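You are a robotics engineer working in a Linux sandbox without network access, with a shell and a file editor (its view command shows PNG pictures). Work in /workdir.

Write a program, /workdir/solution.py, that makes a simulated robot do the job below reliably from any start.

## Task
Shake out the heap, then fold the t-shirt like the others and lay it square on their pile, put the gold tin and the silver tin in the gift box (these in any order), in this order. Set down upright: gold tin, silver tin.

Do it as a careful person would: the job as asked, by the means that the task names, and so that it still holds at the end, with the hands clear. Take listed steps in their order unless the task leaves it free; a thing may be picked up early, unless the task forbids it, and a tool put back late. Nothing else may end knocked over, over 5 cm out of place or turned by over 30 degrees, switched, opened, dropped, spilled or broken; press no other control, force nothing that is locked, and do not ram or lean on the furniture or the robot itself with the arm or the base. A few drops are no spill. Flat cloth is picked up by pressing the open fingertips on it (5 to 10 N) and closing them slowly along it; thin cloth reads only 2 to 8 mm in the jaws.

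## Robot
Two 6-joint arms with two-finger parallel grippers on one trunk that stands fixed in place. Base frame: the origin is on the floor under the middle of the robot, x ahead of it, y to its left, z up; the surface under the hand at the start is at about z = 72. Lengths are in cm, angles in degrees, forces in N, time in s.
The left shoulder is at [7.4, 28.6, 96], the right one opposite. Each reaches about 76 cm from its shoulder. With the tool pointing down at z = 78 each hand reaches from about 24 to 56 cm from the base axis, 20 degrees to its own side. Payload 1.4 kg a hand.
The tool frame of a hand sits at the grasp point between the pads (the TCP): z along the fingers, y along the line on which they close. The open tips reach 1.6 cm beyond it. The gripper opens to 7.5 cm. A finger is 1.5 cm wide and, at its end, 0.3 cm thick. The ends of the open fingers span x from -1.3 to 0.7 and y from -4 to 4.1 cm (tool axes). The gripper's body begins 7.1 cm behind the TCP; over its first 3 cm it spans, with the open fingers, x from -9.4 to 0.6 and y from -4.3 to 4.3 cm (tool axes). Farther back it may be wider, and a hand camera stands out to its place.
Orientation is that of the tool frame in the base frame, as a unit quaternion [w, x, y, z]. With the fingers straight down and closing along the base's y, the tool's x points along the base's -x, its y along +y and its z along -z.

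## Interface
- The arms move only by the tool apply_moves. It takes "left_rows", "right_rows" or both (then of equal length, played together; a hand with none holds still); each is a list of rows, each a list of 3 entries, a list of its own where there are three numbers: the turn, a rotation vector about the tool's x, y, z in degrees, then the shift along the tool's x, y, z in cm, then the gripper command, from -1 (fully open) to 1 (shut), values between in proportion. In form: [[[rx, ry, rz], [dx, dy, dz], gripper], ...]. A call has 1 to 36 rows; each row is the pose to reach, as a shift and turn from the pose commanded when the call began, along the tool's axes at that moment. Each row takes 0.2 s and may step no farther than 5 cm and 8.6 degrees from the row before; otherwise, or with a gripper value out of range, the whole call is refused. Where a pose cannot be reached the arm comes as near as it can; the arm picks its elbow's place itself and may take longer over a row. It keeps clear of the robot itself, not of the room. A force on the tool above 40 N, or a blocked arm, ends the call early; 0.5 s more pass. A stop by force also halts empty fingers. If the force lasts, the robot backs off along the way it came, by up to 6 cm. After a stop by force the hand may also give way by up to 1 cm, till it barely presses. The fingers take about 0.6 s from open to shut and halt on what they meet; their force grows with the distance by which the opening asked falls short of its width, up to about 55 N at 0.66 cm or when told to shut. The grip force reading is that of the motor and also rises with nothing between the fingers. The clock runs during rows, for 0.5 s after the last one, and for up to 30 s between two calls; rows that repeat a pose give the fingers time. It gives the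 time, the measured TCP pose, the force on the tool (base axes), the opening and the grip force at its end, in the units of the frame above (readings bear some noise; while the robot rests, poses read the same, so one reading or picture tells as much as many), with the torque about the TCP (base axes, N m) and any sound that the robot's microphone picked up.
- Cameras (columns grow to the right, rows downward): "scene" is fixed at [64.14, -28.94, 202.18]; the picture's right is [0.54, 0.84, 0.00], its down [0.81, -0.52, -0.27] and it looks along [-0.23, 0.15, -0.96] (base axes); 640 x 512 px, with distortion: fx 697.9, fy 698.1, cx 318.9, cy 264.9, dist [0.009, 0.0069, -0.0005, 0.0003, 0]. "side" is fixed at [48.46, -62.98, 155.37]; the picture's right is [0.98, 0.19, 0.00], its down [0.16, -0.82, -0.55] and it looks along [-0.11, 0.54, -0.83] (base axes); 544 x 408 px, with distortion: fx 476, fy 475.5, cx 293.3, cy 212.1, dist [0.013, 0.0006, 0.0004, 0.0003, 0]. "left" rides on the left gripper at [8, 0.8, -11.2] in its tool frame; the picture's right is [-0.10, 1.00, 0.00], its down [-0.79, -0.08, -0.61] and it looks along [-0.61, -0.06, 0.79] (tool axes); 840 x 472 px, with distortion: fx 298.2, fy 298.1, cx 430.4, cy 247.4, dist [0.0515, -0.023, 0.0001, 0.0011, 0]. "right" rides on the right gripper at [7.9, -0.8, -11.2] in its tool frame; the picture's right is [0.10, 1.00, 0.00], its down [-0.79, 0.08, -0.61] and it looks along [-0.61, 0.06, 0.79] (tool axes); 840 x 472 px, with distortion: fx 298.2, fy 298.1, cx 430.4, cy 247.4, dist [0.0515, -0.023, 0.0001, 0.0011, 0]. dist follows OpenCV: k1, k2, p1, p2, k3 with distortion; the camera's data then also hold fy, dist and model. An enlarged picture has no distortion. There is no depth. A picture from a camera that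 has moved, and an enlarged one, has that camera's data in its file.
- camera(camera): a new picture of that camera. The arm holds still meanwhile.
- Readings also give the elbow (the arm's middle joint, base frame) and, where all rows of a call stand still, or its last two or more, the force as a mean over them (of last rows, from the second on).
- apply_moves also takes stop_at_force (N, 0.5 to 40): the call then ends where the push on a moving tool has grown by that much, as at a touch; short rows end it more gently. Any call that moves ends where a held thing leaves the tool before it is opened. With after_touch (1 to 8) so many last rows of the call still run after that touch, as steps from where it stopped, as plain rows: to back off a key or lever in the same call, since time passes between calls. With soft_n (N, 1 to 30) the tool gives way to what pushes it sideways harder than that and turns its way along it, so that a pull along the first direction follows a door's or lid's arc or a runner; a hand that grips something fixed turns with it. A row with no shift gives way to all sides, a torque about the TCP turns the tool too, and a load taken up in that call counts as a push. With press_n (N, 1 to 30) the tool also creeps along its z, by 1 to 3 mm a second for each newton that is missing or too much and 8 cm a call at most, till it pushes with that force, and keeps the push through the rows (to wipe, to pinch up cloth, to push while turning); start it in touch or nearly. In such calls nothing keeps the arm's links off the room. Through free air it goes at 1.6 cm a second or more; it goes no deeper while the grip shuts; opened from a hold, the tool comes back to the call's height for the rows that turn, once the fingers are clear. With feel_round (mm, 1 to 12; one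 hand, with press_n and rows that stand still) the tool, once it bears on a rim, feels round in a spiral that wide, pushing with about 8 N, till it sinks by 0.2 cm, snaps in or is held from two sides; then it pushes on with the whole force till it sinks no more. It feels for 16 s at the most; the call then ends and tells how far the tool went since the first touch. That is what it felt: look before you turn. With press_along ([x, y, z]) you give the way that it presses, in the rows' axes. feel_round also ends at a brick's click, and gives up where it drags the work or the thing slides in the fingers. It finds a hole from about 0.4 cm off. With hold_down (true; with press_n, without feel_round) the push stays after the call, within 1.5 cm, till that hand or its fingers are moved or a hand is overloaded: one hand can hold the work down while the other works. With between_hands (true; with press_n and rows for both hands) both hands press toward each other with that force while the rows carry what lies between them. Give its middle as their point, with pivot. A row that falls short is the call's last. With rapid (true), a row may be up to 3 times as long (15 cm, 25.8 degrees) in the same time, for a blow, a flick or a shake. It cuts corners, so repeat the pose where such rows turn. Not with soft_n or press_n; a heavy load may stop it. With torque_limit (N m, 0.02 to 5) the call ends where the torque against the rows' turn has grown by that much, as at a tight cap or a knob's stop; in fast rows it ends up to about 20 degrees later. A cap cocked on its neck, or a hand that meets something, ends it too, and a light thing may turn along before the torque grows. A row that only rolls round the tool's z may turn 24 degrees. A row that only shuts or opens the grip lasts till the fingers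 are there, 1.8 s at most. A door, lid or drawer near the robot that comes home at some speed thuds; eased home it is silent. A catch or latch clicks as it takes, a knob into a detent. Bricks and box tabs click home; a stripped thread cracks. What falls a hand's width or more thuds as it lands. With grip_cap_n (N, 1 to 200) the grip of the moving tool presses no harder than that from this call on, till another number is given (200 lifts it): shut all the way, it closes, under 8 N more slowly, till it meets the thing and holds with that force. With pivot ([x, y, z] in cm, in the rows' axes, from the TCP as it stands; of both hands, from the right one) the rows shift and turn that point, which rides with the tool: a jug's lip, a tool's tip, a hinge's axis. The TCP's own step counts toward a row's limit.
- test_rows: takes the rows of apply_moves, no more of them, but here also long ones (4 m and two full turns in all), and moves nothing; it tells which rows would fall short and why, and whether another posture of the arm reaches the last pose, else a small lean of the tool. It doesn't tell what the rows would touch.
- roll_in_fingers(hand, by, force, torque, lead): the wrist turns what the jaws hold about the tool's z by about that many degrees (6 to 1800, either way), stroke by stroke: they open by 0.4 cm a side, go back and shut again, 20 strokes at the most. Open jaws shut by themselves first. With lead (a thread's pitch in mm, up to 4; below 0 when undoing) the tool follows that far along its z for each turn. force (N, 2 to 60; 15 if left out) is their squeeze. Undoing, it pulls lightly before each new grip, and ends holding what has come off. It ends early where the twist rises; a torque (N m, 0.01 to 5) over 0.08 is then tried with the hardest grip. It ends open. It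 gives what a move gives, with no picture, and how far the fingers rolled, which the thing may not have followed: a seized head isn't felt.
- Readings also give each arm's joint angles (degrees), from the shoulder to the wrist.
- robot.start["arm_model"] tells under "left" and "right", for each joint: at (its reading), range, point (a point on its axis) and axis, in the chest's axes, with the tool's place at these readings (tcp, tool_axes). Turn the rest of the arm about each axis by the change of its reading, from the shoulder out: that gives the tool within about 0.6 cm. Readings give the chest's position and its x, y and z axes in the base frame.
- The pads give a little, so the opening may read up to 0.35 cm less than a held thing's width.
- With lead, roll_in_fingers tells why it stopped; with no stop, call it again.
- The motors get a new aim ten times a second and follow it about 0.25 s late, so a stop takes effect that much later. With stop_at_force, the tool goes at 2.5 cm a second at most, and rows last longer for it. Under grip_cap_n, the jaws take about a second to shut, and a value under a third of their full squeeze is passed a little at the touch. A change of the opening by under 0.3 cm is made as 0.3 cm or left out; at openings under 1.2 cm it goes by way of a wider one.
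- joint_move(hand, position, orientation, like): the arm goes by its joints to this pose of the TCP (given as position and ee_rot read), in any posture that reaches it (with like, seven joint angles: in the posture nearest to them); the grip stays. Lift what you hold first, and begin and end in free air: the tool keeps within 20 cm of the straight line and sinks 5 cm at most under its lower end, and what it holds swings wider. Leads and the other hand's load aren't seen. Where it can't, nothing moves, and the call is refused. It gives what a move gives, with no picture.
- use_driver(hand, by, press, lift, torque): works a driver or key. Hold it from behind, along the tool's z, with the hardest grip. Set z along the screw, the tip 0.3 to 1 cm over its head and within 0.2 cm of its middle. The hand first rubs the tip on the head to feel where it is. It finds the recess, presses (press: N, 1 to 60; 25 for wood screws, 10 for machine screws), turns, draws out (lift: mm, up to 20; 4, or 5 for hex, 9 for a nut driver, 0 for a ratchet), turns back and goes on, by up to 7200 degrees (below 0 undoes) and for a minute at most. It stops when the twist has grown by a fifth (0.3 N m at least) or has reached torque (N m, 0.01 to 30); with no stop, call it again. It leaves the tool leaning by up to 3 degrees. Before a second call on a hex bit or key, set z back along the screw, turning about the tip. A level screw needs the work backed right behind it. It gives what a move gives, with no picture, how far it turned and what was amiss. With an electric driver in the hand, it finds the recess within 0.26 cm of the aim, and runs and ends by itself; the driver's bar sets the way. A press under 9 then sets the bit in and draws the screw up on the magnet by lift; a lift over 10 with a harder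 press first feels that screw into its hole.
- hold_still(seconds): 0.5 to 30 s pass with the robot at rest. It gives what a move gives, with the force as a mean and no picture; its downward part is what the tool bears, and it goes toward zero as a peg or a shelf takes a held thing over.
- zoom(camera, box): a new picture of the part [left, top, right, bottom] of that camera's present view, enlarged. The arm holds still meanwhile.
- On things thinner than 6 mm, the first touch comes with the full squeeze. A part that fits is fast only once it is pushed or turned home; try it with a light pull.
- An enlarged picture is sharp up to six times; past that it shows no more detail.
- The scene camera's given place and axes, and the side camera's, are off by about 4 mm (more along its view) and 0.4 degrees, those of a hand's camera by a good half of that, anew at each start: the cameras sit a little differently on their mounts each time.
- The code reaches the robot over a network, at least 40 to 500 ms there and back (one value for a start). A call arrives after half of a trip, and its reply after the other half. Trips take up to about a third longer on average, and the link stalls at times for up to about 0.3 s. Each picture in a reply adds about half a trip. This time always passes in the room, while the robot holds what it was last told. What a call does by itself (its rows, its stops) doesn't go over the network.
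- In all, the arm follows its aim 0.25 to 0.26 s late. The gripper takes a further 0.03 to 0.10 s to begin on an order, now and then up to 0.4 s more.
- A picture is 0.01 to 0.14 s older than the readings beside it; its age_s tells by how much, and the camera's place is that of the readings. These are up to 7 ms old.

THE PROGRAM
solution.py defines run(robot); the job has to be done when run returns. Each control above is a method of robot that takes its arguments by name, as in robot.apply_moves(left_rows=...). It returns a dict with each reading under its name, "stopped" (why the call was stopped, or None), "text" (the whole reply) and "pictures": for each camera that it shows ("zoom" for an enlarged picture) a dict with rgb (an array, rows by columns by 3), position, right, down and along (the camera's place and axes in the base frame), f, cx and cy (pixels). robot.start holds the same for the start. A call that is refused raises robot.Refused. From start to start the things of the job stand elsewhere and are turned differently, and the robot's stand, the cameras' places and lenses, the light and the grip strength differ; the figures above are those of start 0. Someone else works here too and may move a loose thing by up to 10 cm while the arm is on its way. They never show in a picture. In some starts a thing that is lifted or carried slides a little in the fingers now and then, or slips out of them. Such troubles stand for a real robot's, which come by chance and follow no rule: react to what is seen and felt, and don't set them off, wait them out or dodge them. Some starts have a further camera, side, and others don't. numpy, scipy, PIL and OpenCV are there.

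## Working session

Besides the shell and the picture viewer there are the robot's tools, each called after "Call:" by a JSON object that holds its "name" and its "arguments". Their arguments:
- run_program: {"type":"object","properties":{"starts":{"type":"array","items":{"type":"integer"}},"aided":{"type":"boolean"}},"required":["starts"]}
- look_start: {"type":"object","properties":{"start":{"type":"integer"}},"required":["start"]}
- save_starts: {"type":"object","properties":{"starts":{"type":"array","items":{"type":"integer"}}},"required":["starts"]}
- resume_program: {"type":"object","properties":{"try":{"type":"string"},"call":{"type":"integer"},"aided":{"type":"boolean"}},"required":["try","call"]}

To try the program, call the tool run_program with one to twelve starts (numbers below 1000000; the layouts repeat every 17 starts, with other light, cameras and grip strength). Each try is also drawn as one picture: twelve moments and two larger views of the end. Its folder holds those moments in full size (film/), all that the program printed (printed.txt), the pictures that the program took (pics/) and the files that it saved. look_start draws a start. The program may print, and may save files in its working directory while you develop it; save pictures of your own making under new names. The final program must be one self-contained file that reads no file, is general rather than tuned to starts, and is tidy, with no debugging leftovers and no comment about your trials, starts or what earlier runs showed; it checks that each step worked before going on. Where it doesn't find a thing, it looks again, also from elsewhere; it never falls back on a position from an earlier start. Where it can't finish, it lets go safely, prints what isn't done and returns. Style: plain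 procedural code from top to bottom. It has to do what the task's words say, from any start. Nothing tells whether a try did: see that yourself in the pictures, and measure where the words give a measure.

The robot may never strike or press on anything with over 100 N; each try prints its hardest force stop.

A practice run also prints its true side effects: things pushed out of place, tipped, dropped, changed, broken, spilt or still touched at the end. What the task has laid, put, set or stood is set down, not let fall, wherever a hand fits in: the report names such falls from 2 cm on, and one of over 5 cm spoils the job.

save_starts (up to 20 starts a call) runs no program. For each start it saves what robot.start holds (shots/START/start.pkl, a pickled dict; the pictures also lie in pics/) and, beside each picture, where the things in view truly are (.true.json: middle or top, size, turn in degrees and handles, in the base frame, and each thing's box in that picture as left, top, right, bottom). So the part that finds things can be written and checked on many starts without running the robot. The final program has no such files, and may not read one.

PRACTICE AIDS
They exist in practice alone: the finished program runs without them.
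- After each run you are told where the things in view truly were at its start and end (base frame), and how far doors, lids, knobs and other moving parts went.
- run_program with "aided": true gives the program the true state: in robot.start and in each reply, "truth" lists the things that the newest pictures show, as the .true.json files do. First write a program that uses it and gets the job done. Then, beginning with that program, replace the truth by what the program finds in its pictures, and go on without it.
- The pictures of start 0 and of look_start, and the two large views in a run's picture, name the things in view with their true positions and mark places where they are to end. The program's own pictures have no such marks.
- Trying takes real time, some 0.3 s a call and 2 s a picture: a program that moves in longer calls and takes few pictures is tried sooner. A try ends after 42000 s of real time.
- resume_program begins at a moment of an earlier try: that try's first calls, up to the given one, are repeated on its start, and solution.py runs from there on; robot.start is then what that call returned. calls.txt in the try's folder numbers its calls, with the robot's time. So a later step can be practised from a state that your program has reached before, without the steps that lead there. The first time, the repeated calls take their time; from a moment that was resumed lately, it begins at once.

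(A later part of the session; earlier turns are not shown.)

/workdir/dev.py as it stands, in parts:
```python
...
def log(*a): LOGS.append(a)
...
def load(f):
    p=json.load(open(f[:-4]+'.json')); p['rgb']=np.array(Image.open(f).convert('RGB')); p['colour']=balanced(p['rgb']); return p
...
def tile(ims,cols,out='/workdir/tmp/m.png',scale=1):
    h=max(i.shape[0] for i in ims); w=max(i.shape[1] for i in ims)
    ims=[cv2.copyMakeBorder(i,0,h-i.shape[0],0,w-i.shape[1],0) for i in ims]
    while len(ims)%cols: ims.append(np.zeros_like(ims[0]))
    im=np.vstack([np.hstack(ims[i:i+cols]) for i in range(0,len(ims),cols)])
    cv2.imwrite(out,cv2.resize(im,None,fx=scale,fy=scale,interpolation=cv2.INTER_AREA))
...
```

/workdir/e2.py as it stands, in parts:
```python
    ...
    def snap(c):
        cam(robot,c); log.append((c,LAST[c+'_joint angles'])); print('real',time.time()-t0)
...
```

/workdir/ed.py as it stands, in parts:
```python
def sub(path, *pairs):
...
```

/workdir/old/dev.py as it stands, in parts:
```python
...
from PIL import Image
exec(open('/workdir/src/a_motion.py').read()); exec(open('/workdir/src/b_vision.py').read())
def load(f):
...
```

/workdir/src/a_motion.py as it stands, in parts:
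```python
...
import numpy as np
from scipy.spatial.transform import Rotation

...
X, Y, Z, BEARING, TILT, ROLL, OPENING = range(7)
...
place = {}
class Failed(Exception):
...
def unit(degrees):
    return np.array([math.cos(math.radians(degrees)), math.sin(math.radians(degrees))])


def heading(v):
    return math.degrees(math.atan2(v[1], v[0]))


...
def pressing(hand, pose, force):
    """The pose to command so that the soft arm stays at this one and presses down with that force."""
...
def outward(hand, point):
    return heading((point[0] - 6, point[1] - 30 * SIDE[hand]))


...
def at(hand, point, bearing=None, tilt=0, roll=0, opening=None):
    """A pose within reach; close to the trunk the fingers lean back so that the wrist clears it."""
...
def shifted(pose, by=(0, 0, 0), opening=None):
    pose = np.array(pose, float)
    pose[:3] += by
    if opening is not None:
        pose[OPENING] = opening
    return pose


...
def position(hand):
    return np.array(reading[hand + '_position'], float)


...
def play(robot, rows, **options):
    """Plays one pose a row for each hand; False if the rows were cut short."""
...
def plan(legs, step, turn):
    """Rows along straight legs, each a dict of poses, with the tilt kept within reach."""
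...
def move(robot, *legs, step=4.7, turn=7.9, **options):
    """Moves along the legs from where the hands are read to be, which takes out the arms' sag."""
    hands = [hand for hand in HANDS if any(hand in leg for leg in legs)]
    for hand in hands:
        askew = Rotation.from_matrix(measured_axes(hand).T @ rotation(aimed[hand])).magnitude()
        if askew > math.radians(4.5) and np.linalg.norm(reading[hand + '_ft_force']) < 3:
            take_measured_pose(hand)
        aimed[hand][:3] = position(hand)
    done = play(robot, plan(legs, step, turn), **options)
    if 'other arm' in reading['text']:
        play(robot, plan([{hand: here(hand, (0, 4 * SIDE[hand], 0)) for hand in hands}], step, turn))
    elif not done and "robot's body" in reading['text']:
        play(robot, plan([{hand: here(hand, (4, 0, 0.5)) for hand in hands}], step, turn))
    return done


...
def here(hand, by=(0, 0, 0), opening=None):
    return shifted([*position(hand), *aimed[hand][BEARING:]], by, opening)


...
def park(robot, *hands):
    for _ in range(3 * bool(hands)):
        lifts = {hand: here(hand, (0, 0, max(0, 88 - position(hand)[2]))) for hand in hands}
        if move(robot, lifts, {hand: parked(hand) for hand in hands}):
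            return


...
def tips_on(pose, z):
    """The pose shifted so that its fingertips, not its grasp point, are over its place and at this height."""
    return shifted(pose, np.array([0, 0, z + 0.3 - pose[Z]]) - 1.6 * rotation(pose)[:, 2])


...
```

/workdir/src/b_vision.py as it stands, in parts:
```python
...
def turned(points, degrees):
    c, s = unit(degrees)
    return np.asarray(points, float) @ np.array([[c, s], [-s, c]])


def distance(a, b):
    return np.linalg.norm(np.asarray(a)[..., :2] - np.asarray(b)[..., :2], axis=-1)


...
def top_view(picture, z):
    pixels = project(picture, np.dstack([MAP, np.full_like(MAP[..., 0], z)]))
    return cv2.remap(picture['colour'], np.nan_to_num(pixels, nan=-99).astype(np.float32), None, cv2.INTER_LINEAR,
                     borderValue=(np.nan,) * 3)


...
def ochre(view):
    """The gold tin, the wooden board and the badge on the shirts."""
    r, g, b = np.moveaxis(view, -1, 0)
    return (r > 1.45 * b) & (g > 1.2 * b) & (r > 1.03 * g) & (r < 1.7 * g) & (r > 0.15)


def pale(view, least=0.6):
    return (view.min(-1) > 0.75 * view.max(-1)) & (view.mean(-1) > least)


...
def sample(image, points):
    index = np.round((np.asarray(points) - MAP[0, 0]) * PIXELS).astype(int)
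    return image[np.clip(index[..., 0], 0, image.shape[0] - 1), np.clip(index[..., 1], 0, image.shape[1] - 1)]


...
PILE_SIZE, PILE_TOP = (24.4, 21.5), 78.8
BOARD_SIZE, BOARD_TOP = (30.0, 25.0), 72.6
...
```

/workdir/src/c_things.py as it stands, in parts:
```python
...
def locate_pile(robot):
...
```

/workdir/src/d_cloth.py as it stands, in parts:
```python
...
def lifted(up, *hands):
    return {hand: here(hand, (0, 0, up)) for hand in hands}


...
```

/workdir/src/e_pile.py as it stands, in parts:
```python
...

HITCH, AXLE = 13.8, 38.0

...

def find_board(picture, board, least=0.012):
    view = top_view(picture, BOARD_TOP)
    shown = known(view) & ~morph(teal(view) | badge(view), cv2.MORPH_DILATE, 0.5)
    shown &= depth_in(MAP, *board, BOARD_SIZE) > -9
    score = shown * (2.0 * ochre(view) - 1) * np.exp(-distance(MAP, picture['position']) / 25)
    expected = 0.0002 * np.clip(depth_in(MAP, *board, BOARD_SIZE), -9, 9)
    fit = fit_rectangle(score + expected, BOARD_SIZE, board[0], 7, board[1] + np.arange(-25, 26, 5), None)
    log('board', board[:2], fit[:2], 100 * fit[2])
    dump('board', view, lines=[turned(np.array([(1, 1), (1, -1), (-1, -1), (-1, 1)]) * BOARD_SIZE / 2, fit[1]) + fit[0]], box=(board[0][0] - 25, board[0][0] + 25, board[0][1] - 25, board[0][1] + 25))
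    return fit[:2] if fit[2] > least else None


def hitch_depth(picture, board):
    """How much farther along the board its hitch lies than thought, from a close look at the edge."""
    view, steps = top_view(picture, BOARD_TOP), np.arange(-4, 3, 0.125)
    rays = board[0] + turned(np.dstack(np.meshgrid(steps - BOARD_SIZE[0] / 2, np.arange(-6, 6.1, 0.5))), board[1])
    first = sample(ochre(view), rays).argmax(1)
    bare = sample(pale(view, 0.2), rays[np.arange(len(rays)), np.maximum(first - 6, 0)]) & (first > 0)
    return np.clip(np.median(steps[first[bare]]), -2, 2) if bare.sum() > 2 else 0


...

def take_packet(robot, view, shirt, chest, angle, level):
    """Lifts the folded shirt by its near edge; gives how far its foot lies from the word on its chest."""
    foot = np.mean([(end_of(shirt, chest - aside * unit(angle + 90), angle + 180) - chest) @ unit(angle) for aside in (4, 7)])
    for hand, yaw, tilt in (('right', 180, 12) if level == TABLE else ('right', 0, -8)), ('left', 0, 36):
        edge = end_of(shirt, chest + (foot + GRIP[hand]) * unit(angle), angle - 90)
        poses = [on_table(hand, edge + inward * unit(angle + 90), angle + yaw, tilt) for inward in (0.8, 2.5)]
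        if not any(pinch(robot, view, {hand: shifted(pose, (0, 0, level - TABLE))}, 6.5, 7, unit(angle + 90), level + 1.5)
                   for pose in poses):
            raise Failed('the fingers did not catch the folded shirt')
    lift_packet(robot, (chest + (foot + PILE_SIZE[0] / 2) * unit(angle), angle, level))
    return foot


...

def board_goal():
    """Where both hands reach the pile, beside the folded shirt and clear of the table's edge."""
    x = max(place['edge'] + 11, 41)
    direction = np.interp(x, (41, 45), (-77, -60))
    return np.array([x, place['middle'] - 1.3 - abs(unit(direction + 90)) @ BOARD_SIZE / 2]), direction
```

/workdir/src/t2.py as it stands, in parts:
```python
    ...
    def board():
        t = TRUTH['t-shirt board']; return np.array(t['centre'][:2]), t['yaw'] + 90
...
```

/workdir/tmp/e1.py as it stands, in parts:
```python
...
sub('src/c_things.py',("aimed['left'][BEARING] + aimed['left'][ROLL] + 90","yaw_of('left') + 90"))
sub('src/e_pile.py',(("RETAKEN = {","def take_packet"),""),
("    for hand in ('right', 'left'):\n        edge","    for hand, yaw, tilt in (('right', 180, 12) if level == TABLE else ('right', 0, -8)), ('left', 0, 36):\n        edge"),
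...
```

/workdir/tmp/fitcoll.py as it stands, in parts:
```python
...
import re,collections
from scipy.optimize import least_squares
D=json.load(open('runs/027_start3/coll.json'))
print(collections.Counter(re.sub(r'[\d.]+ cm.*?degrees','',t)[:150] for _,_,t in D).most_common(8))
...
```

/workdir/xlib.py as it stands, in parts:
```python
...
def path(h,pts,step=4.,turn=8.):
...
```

View /workdir/tmp/m.png

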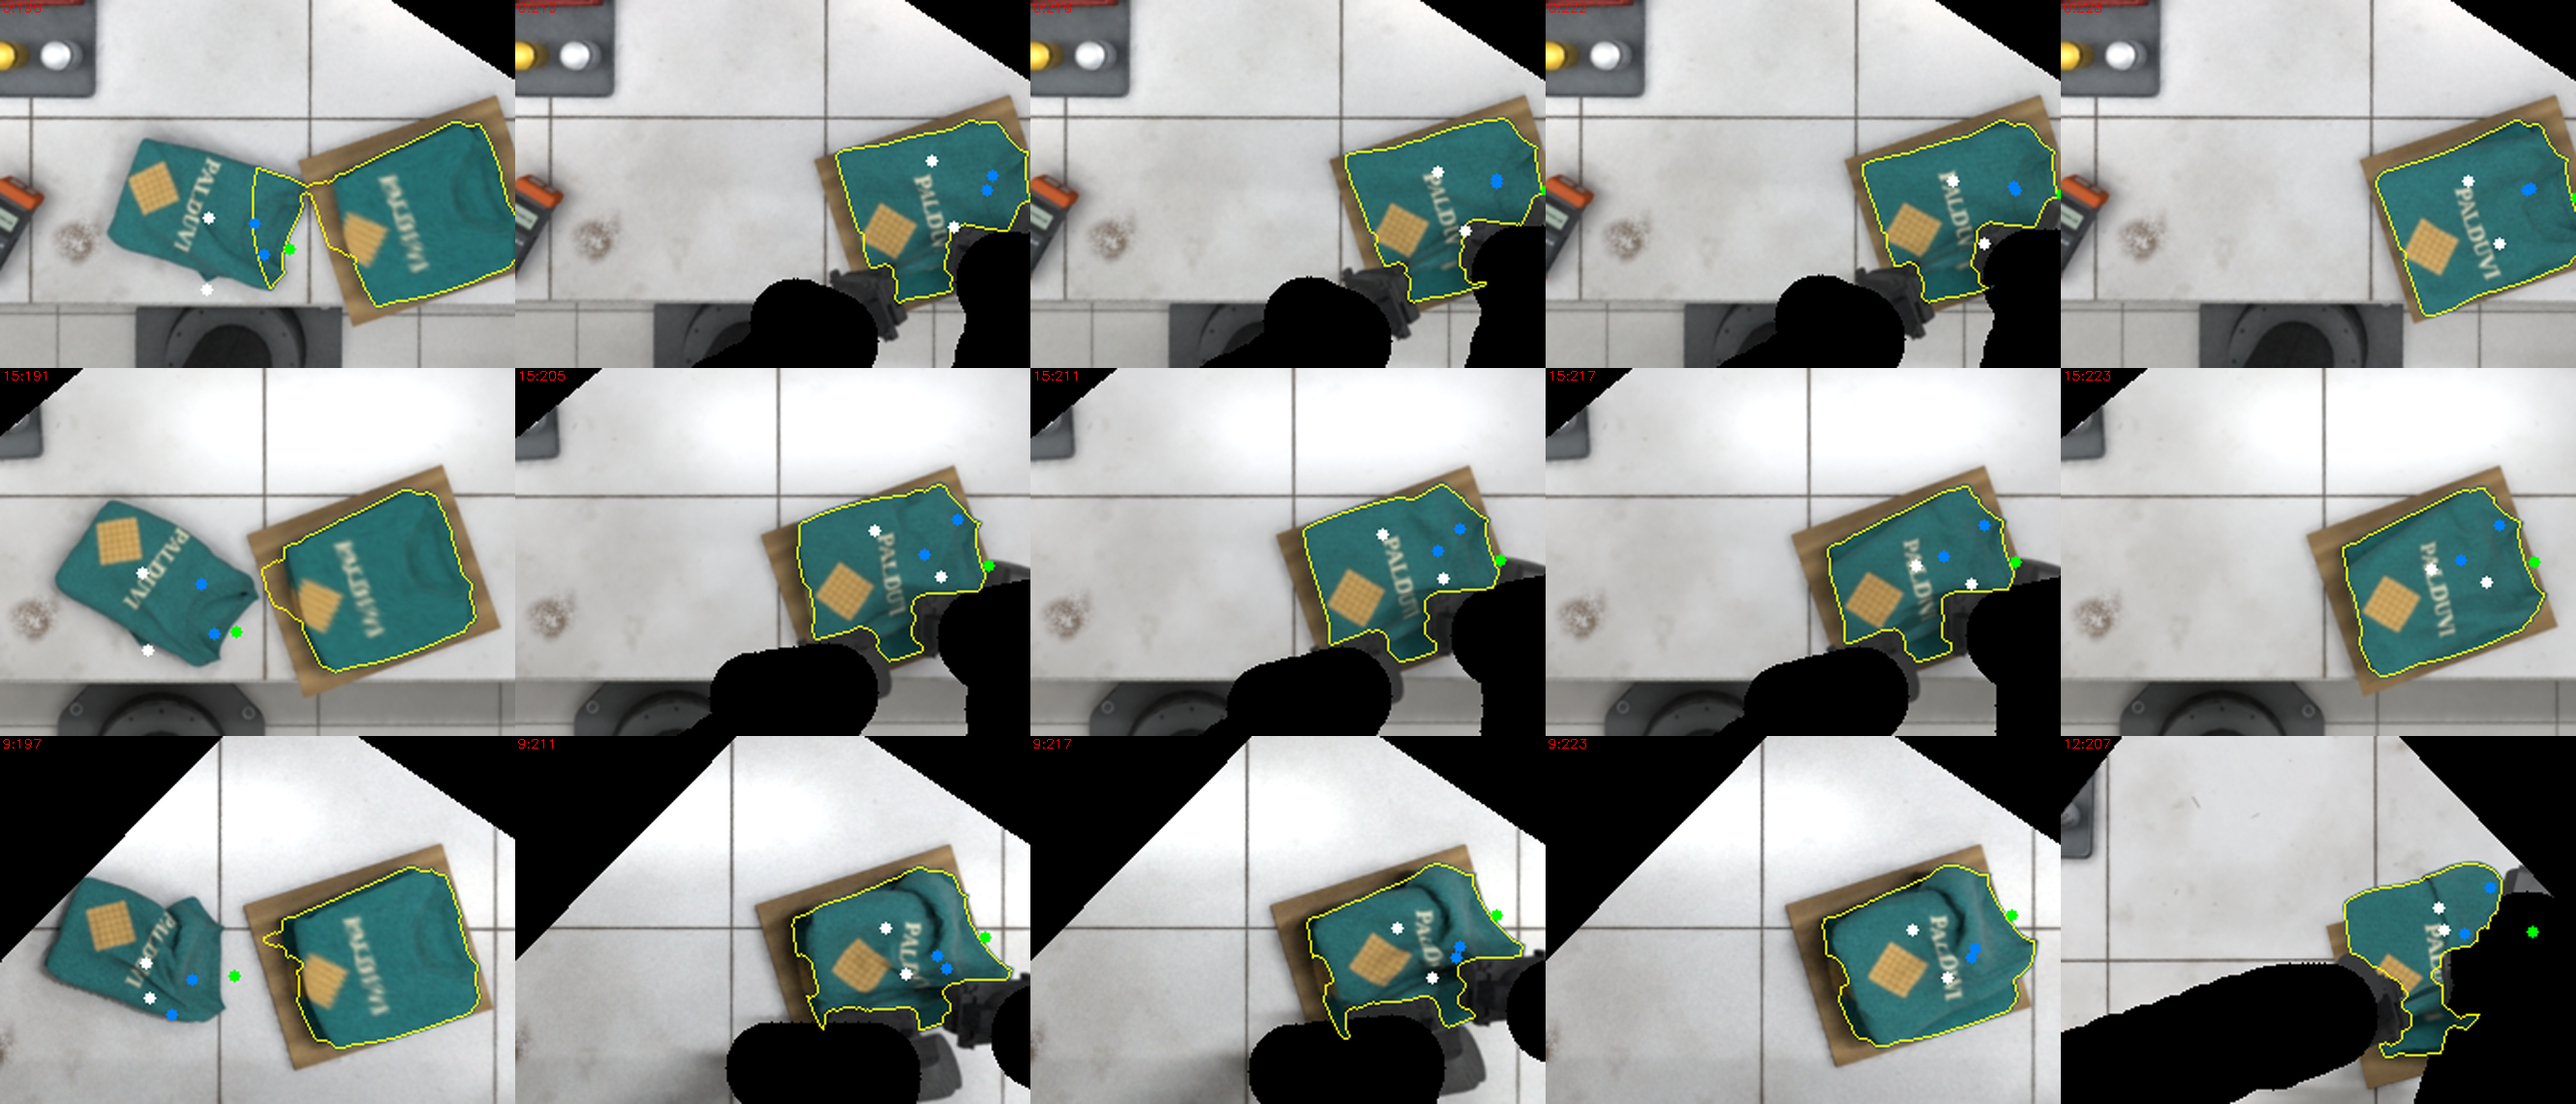

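```bash
cd /workdir; cp -r src old/src_048; cat ed.py; cat > tmp/e.py <<'E'
from ed import sub
sub('src/a_motion.py',
("from scipy.spatial","from scipy.optimize import least_squares\nfrom scipy.spatial"),
("play(robot, plan([{hand: here(hand, (4, 0, 0.5)) for hand in hands}], step, turn))",
 "play(robot, plan([{hand: here(hand) + (3, 0, 2, 0, -10, 0, 0) for hand in hands}], step, turn))"))
s=open('src/e_pile.py').read()
a,b=s.index('HITCH, AXLE'),s.index('def find_board')
s=s[:a]+'''HITCH, AXLE = 13.8, 42.0
STROKE = 13.0


def hitch_of(board, aside=0):
    return board[0] + turned((-HITCH, aside), board[1])


def trailed(board, aside, way):
    """The board's places while a point of its near margin goes straight along the way."""
    boards = [board]
    for _ in range(4):
        arm = hitch_of(boards[-1], aside) - boards[-1][0]
        angle = boards[-1][1] + math.degrees(turned(arm, 90) @ way / 4 / (HITCH * AXLE))
        boards.append((boards[-1][0] + arm + way / 4 - turned((-HITCH, aside), angle), angle))
    return boards


def board_miss(board, goal, leeway):
    return np.array([*(board[0] - goal[0]), board[1] - goal[1]]) / leeway


def board_stroke(board, goal, leeway):
    """The place along the margin and the way of the first of the fewest strokes that bring the board to the goal."""
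    def faults(strokes):
        now, found = board, []
        for aside, *way in strokes.reshape(-1, 3):
            boards = trailed(now, aside, np.array(way))
            now = boards[-1]
            excess = [math.hypot(*way) - STROKE, place['edge'] + 10 - now[0][0], now[0][1] - place['middle'] + 19]
            for hitch in (hitch_of(boards[0], aside), hitch_of(now, aside)):
                excess += [max(place['edge'] + 2, 26) - hitch[0], abs(distance(hitch, (6, -30)) - 41) - 16, abs(aside) - 7]
            found += [*np.maximum(excess, 0), 0.02 * aside, *np.multiply(way, 0.01)]
        return np.array([*board_miss(now, goal, leeway), *found])

    fewest = 1 + int(distance(hitch_of(board), hitch_of(goal)) / (STROKE + 2))
    plans = [least_squares(faults, np.tile([0, *(hitch_of(goal) - hitch_of(board)) / count], count), max_nfev=25)
             for count in (fewest, fewest + 1)]
    best = min(plans, key=lambda found: found.cost + 0.04 * len(found.x)).x
    return np.clip(best[0], -7, 7), best[1:3]


'''+s[b:]
a,b=s.index('def hitch_depth'),s.index('def take_packet')
s=s[:a]+'''def hitch_depth(picture, hitch, angle):
    """How much farther along the board the hitch lies than thought, from a close look at the edge."""
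    view, steps = top_view(picture, BOARD_TOP), np.arange(-4, 3, 0.125)
    rays = hitch + turned(np.dstack(np.meshgrid(steps + HITCH - BOARD_SIZE[0] / 2, np.arange(-5, 5.1, 0.5))), angle)
    first = sample(ochre(view), rays).argmax(1)
    bare = sample(pale(view, 0.2), rays[np.arange(len(rays)), np.maximum(first - 6, 0)]) & (first > 0)
    return np.clip(np.median(steps[first[bare]]), -2, 2) if bare.sum() > 2 else 0


def finger_at(hitch, angle, side, lean, z):
    """The shut fingertip at the hitch, flat side to the pile and leaning away from it, with the wrist clear of the trunk."""
    aslant = np.clip(outward('right', hitch) - angle, -50, np.interp(distance(hitch, (6, -30)), (24, 34), (10, 50)))
    return tips_on(at('right', (*hitch, z + 1.7), angle + aslant, lean / unit(aslant)[0], side - aslant, 0), z)


def drag_board(robot, board, aside, way):
    """One brisk stroke, since the fingertip creeps on the board while it is under load."""
    boards = trailed(board, aside, way)
    stroke = [(hitch_of(moved, aside), moved[1]) for moved in boards]
    hitch, inward, along = stroke[0][0], unit(board[1]), unit(heading(way))
    side = min((-90, 90), key=lambda side: max(abs(a + side - outward('right', spot)) for spot, a in stroke))
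    pushing = along @ inward
    lean = 20 + 3.5 * pushing

    def finger(depth, z):
        return finger_at(hitch + depth * inward, board[1], side, lean, z)

    move(robot, {'right': finger(-1.7, PILE_TOP + 4), 'rows': 3})
    move(robot, {'right': finger(-0.7, BOARD_TOP + 2)}, step=2)
    depth = hitch_depth(snap(robot, 'right'), hitch, board[1]) + 0.3 - 0.2 * pushing
    start = finger(depth, BOARD_TOP)
    move(robot, {'right': start}, {'right': pressing('right', start, 3)}, step=1)
    level = BOARD_TOP + position('right')[2] - start[Z]
    log('stroke', aside, way, boards[-1])
    if level < BOARD_TOP + 2 and depth - hitch_depth(snap(robot, 'right'), hitch, board[1]) > -0.9:
        stroke.append((stroke[-1][0] + (2.8 - pushing) * along, stroke[-1][1]))
        poses = [finger_at(spot + depth * inward, angle, side, lean, level) for spot, angle in stroke]
        force = 8 - 2.5 * along @ unit(start[BEARING])
        play(robot, plan([{'right': pressing('right', pose, force)} for pose in poses]
                         + [{'rows': 1}, {'right': shifted(poses[-2], (0, 0, 1)), 'rows': 2}], 3.4, 7))
        place['pile'] = boards[-2]
    move(robot, {'right': here('right', (*-unit(place['pile'][1]), 4))}, lifted(13, 'right'), step=3)


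def slide_board(robot, goal, leeway):
    for looks in range(22):
        hitch = hitch_of(place['pile'])
        spot = hitch - max(4, distance(hitch, (6, -30)) - 47) * unit(outward('right', hitch))
        move(robot, lifted(max(0, 88 - position('right')[2]), 'right'), {'right': at('right', (*spot, 88), opening=7.5)})
        seen = find_board(snap(robot, 'right'), place['pile'])
        place['pile'] = seen or locate_pile(robot)
        if seen and distance(hitch_of(seen), hitch) < 6:
            place.setdefault('pile home', seen)
            if np.linalg.norm(board_miss(seen, goal, leeway)) < np.clip(looks / 9, 1, 1.5):
                park(robot, 'right')
                return
            drag_board(robot, seen, *board_stroke(seen, goal, leeway))
    raise Failed('the board with the pile did not get to its place')


def fetch_board(robot):
    """Brings the pile where both hands reach it, beside the folded shirt and clear of the table's edge."""
    slide_board(robot, (np.array([max(place['edge'] + 12, 42), place['middle'] - 20]), -75), (5.5, 2.5, 22))


def put_board_back(robot):
    if 'pile home' in place:
        slide_board(robot, place['pile home'], (2.4, 2.4, 14))


'''+s[b:]
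s=s[:s.index('def board_goal')].rstrip()+'\n'
open('src/e_pile.py','w').write(s)
E
PYTHONPATH=. python3 tmp/e.py; cat > tmp/bp.py <<'E'
import sys,time; sys.path.insert(0,'/workdir')
from dev import *
rng=np.random.default_rng(0)
for name,b0,edge,mid in ((10,(51,-71,14),29,-10),(5,(52.3,-65,20),28,-10),(11,(54,-72,15),34,-16),(4,(42,-75,12),22,-16),(0,(48,-82,5),29,-11),(12,(38,-78,-22),18,-10),(2,(46,-60,-21),23,-10)):
    place['edge'],place['middle']=edge,mid; b=home=(np.array(b0[:2],float),b0[2])
    for goal,lee in (((np.array([max(edge+12,42),mid-20]),-75),(5.5,2.5,22)),(home,(2.4,2.4,14))):
        o=[]; t=time.time()
        for i in range(14):
            if np.linalg.norm(board_miss(b,goal,lee))<1: break
            a,w=board_stroke(b,goal,lee); h=hitch_of(b,a); n=trailed(b,a,w*rng.uniform(.75,1))[-1]; b=(n[0]+rng.normal(0,.5,2),b[1]+(n[1]-b[1])*rng.uniform(.75,1.1))
            o.append('%.0f@%.0f>(%.0f,%.0f,%.0f)'%(a,h[0],*b[0],b[1]))
        print(name,'%.1fs'%((time.time()-t)/max(i,1)),' '.join(o))
E
python3 tmp/bp.py
```

```text
def sub(path, *pairs):
    s=open(path).read()
    for a,b in pairs:
        if isinstance(a,tuple):
            i=s.index(a[0]); j=s.index(a[1],i) if a[1] else len(s); s=s[:i]+b+s[j:]
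        else:
            assert s.count(a)==1,(path,a,s.count(a)); s=s.replace(a,b)
    open(path,'w').write(s)
10 0.2s -0@38>(48,-64,3) -1@34>(46,-55,-13) -5@31>(46,-49,-26) -5@31>(44,-41,-40) -4@31>(45,-35,-50) -6@31>(44,-31,-57) -7@31>(44,-30,-61)
10 0.1s -3@34>(43,-39,-48) -3@32>(44,-46,-38) -3@31>(45,-53,-25) -2@31>(48,-61,-12) -1@35>(45,-66,-0) -3@31>(50,-70,9)
5 0.1s -1@40>(48,-60,9) -1@34>(46,-55,-1) -5@32>(45,-47,-16) -6@30>(45,-39,-33) -7@30>(45,-36,-41) -5@31>(43,-30,-54) -2@34>(41,-29,-50) 7@37>(44,-30,-59)
5 0.1s -6@31>(45,-38,-42) -5@32>(45,-46,-24) -0@33>(43,-53,-8) 2@30>(45,-61,3) -4@31>(52,-65,18)
11 0.1s 0@41>(51,-67,4) -1@37>(51,-61,-7) -5@36>(52,-53,-20) -7@36>(51,-45,-37) -6@37>(49,-36,-52) 0@41>(45,-36,-47) 7@41>(48,-36,-55) -5@36>(48,-36,-56)
11 0.1s -5@37>(50,-45,-41) -3@38>(51,-52,-31) -5@37>(51,-59,-20) -5@36>(52,-66,-6) 7@39>(51,-73,11) -1@37>(53,-73,11)
4 0.1s 1@28>(40,-68,-1) 0@26>(40,-60,-14) -3@26>(42,-52,-32) -7@26>(44,-45,-51) -7@30>(43,-37,-65)
4 0.1s -4@33>(42,-45,-52) -4@30>(40,-52,-39) -5@26>(40,-60,-22) -4@26>(40,-68,-5) -4@26>(42,-75,10)
0 0.2s 4@34>(47,-76,-10) -0@33>(44,-70,-19) -1@31>(44,-61,-34) -1@32>(42,-53,-47) -0@32>(41,-45,-58) -2@33>(40,-39,-65) -0@34>(42,-32,-73)
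0 0.2s -4@34>(42,-42,-62) -4@33>(44,-52,-50) -2@34>(43,-62,-36) -1@31>(45,-68,-28) -4@31>(48,-76,-10) 7@36>(47,-82,3)
12 0.1s 2@26>(39,-72,-34) 0@28>(41,-65,-46) 1@32>(41,-57,-56) 1@34>(42,-51,-62) 1@36>(42,-40,-69) 1@38>(41,-32,-74)
12 0.1s 1@38>(41,-43,-68) 1@36>(40,-52,-61) 0@34>(40,-60,-53) -1@30>(39,-68,-42) 1@29>(38,-78,-25)
2 0.1s 1@33>(45,-52,-34) -5@31>(43,-45,-47) -5@30>(43,-39,-59) -5@31>(42,-31,-72)
2 0.1s -6@32>(43,-39,-60) -3@33>(42,-46,-47) -2@31>(40,-51,-38) -4@27>(45,-58,-27)
```

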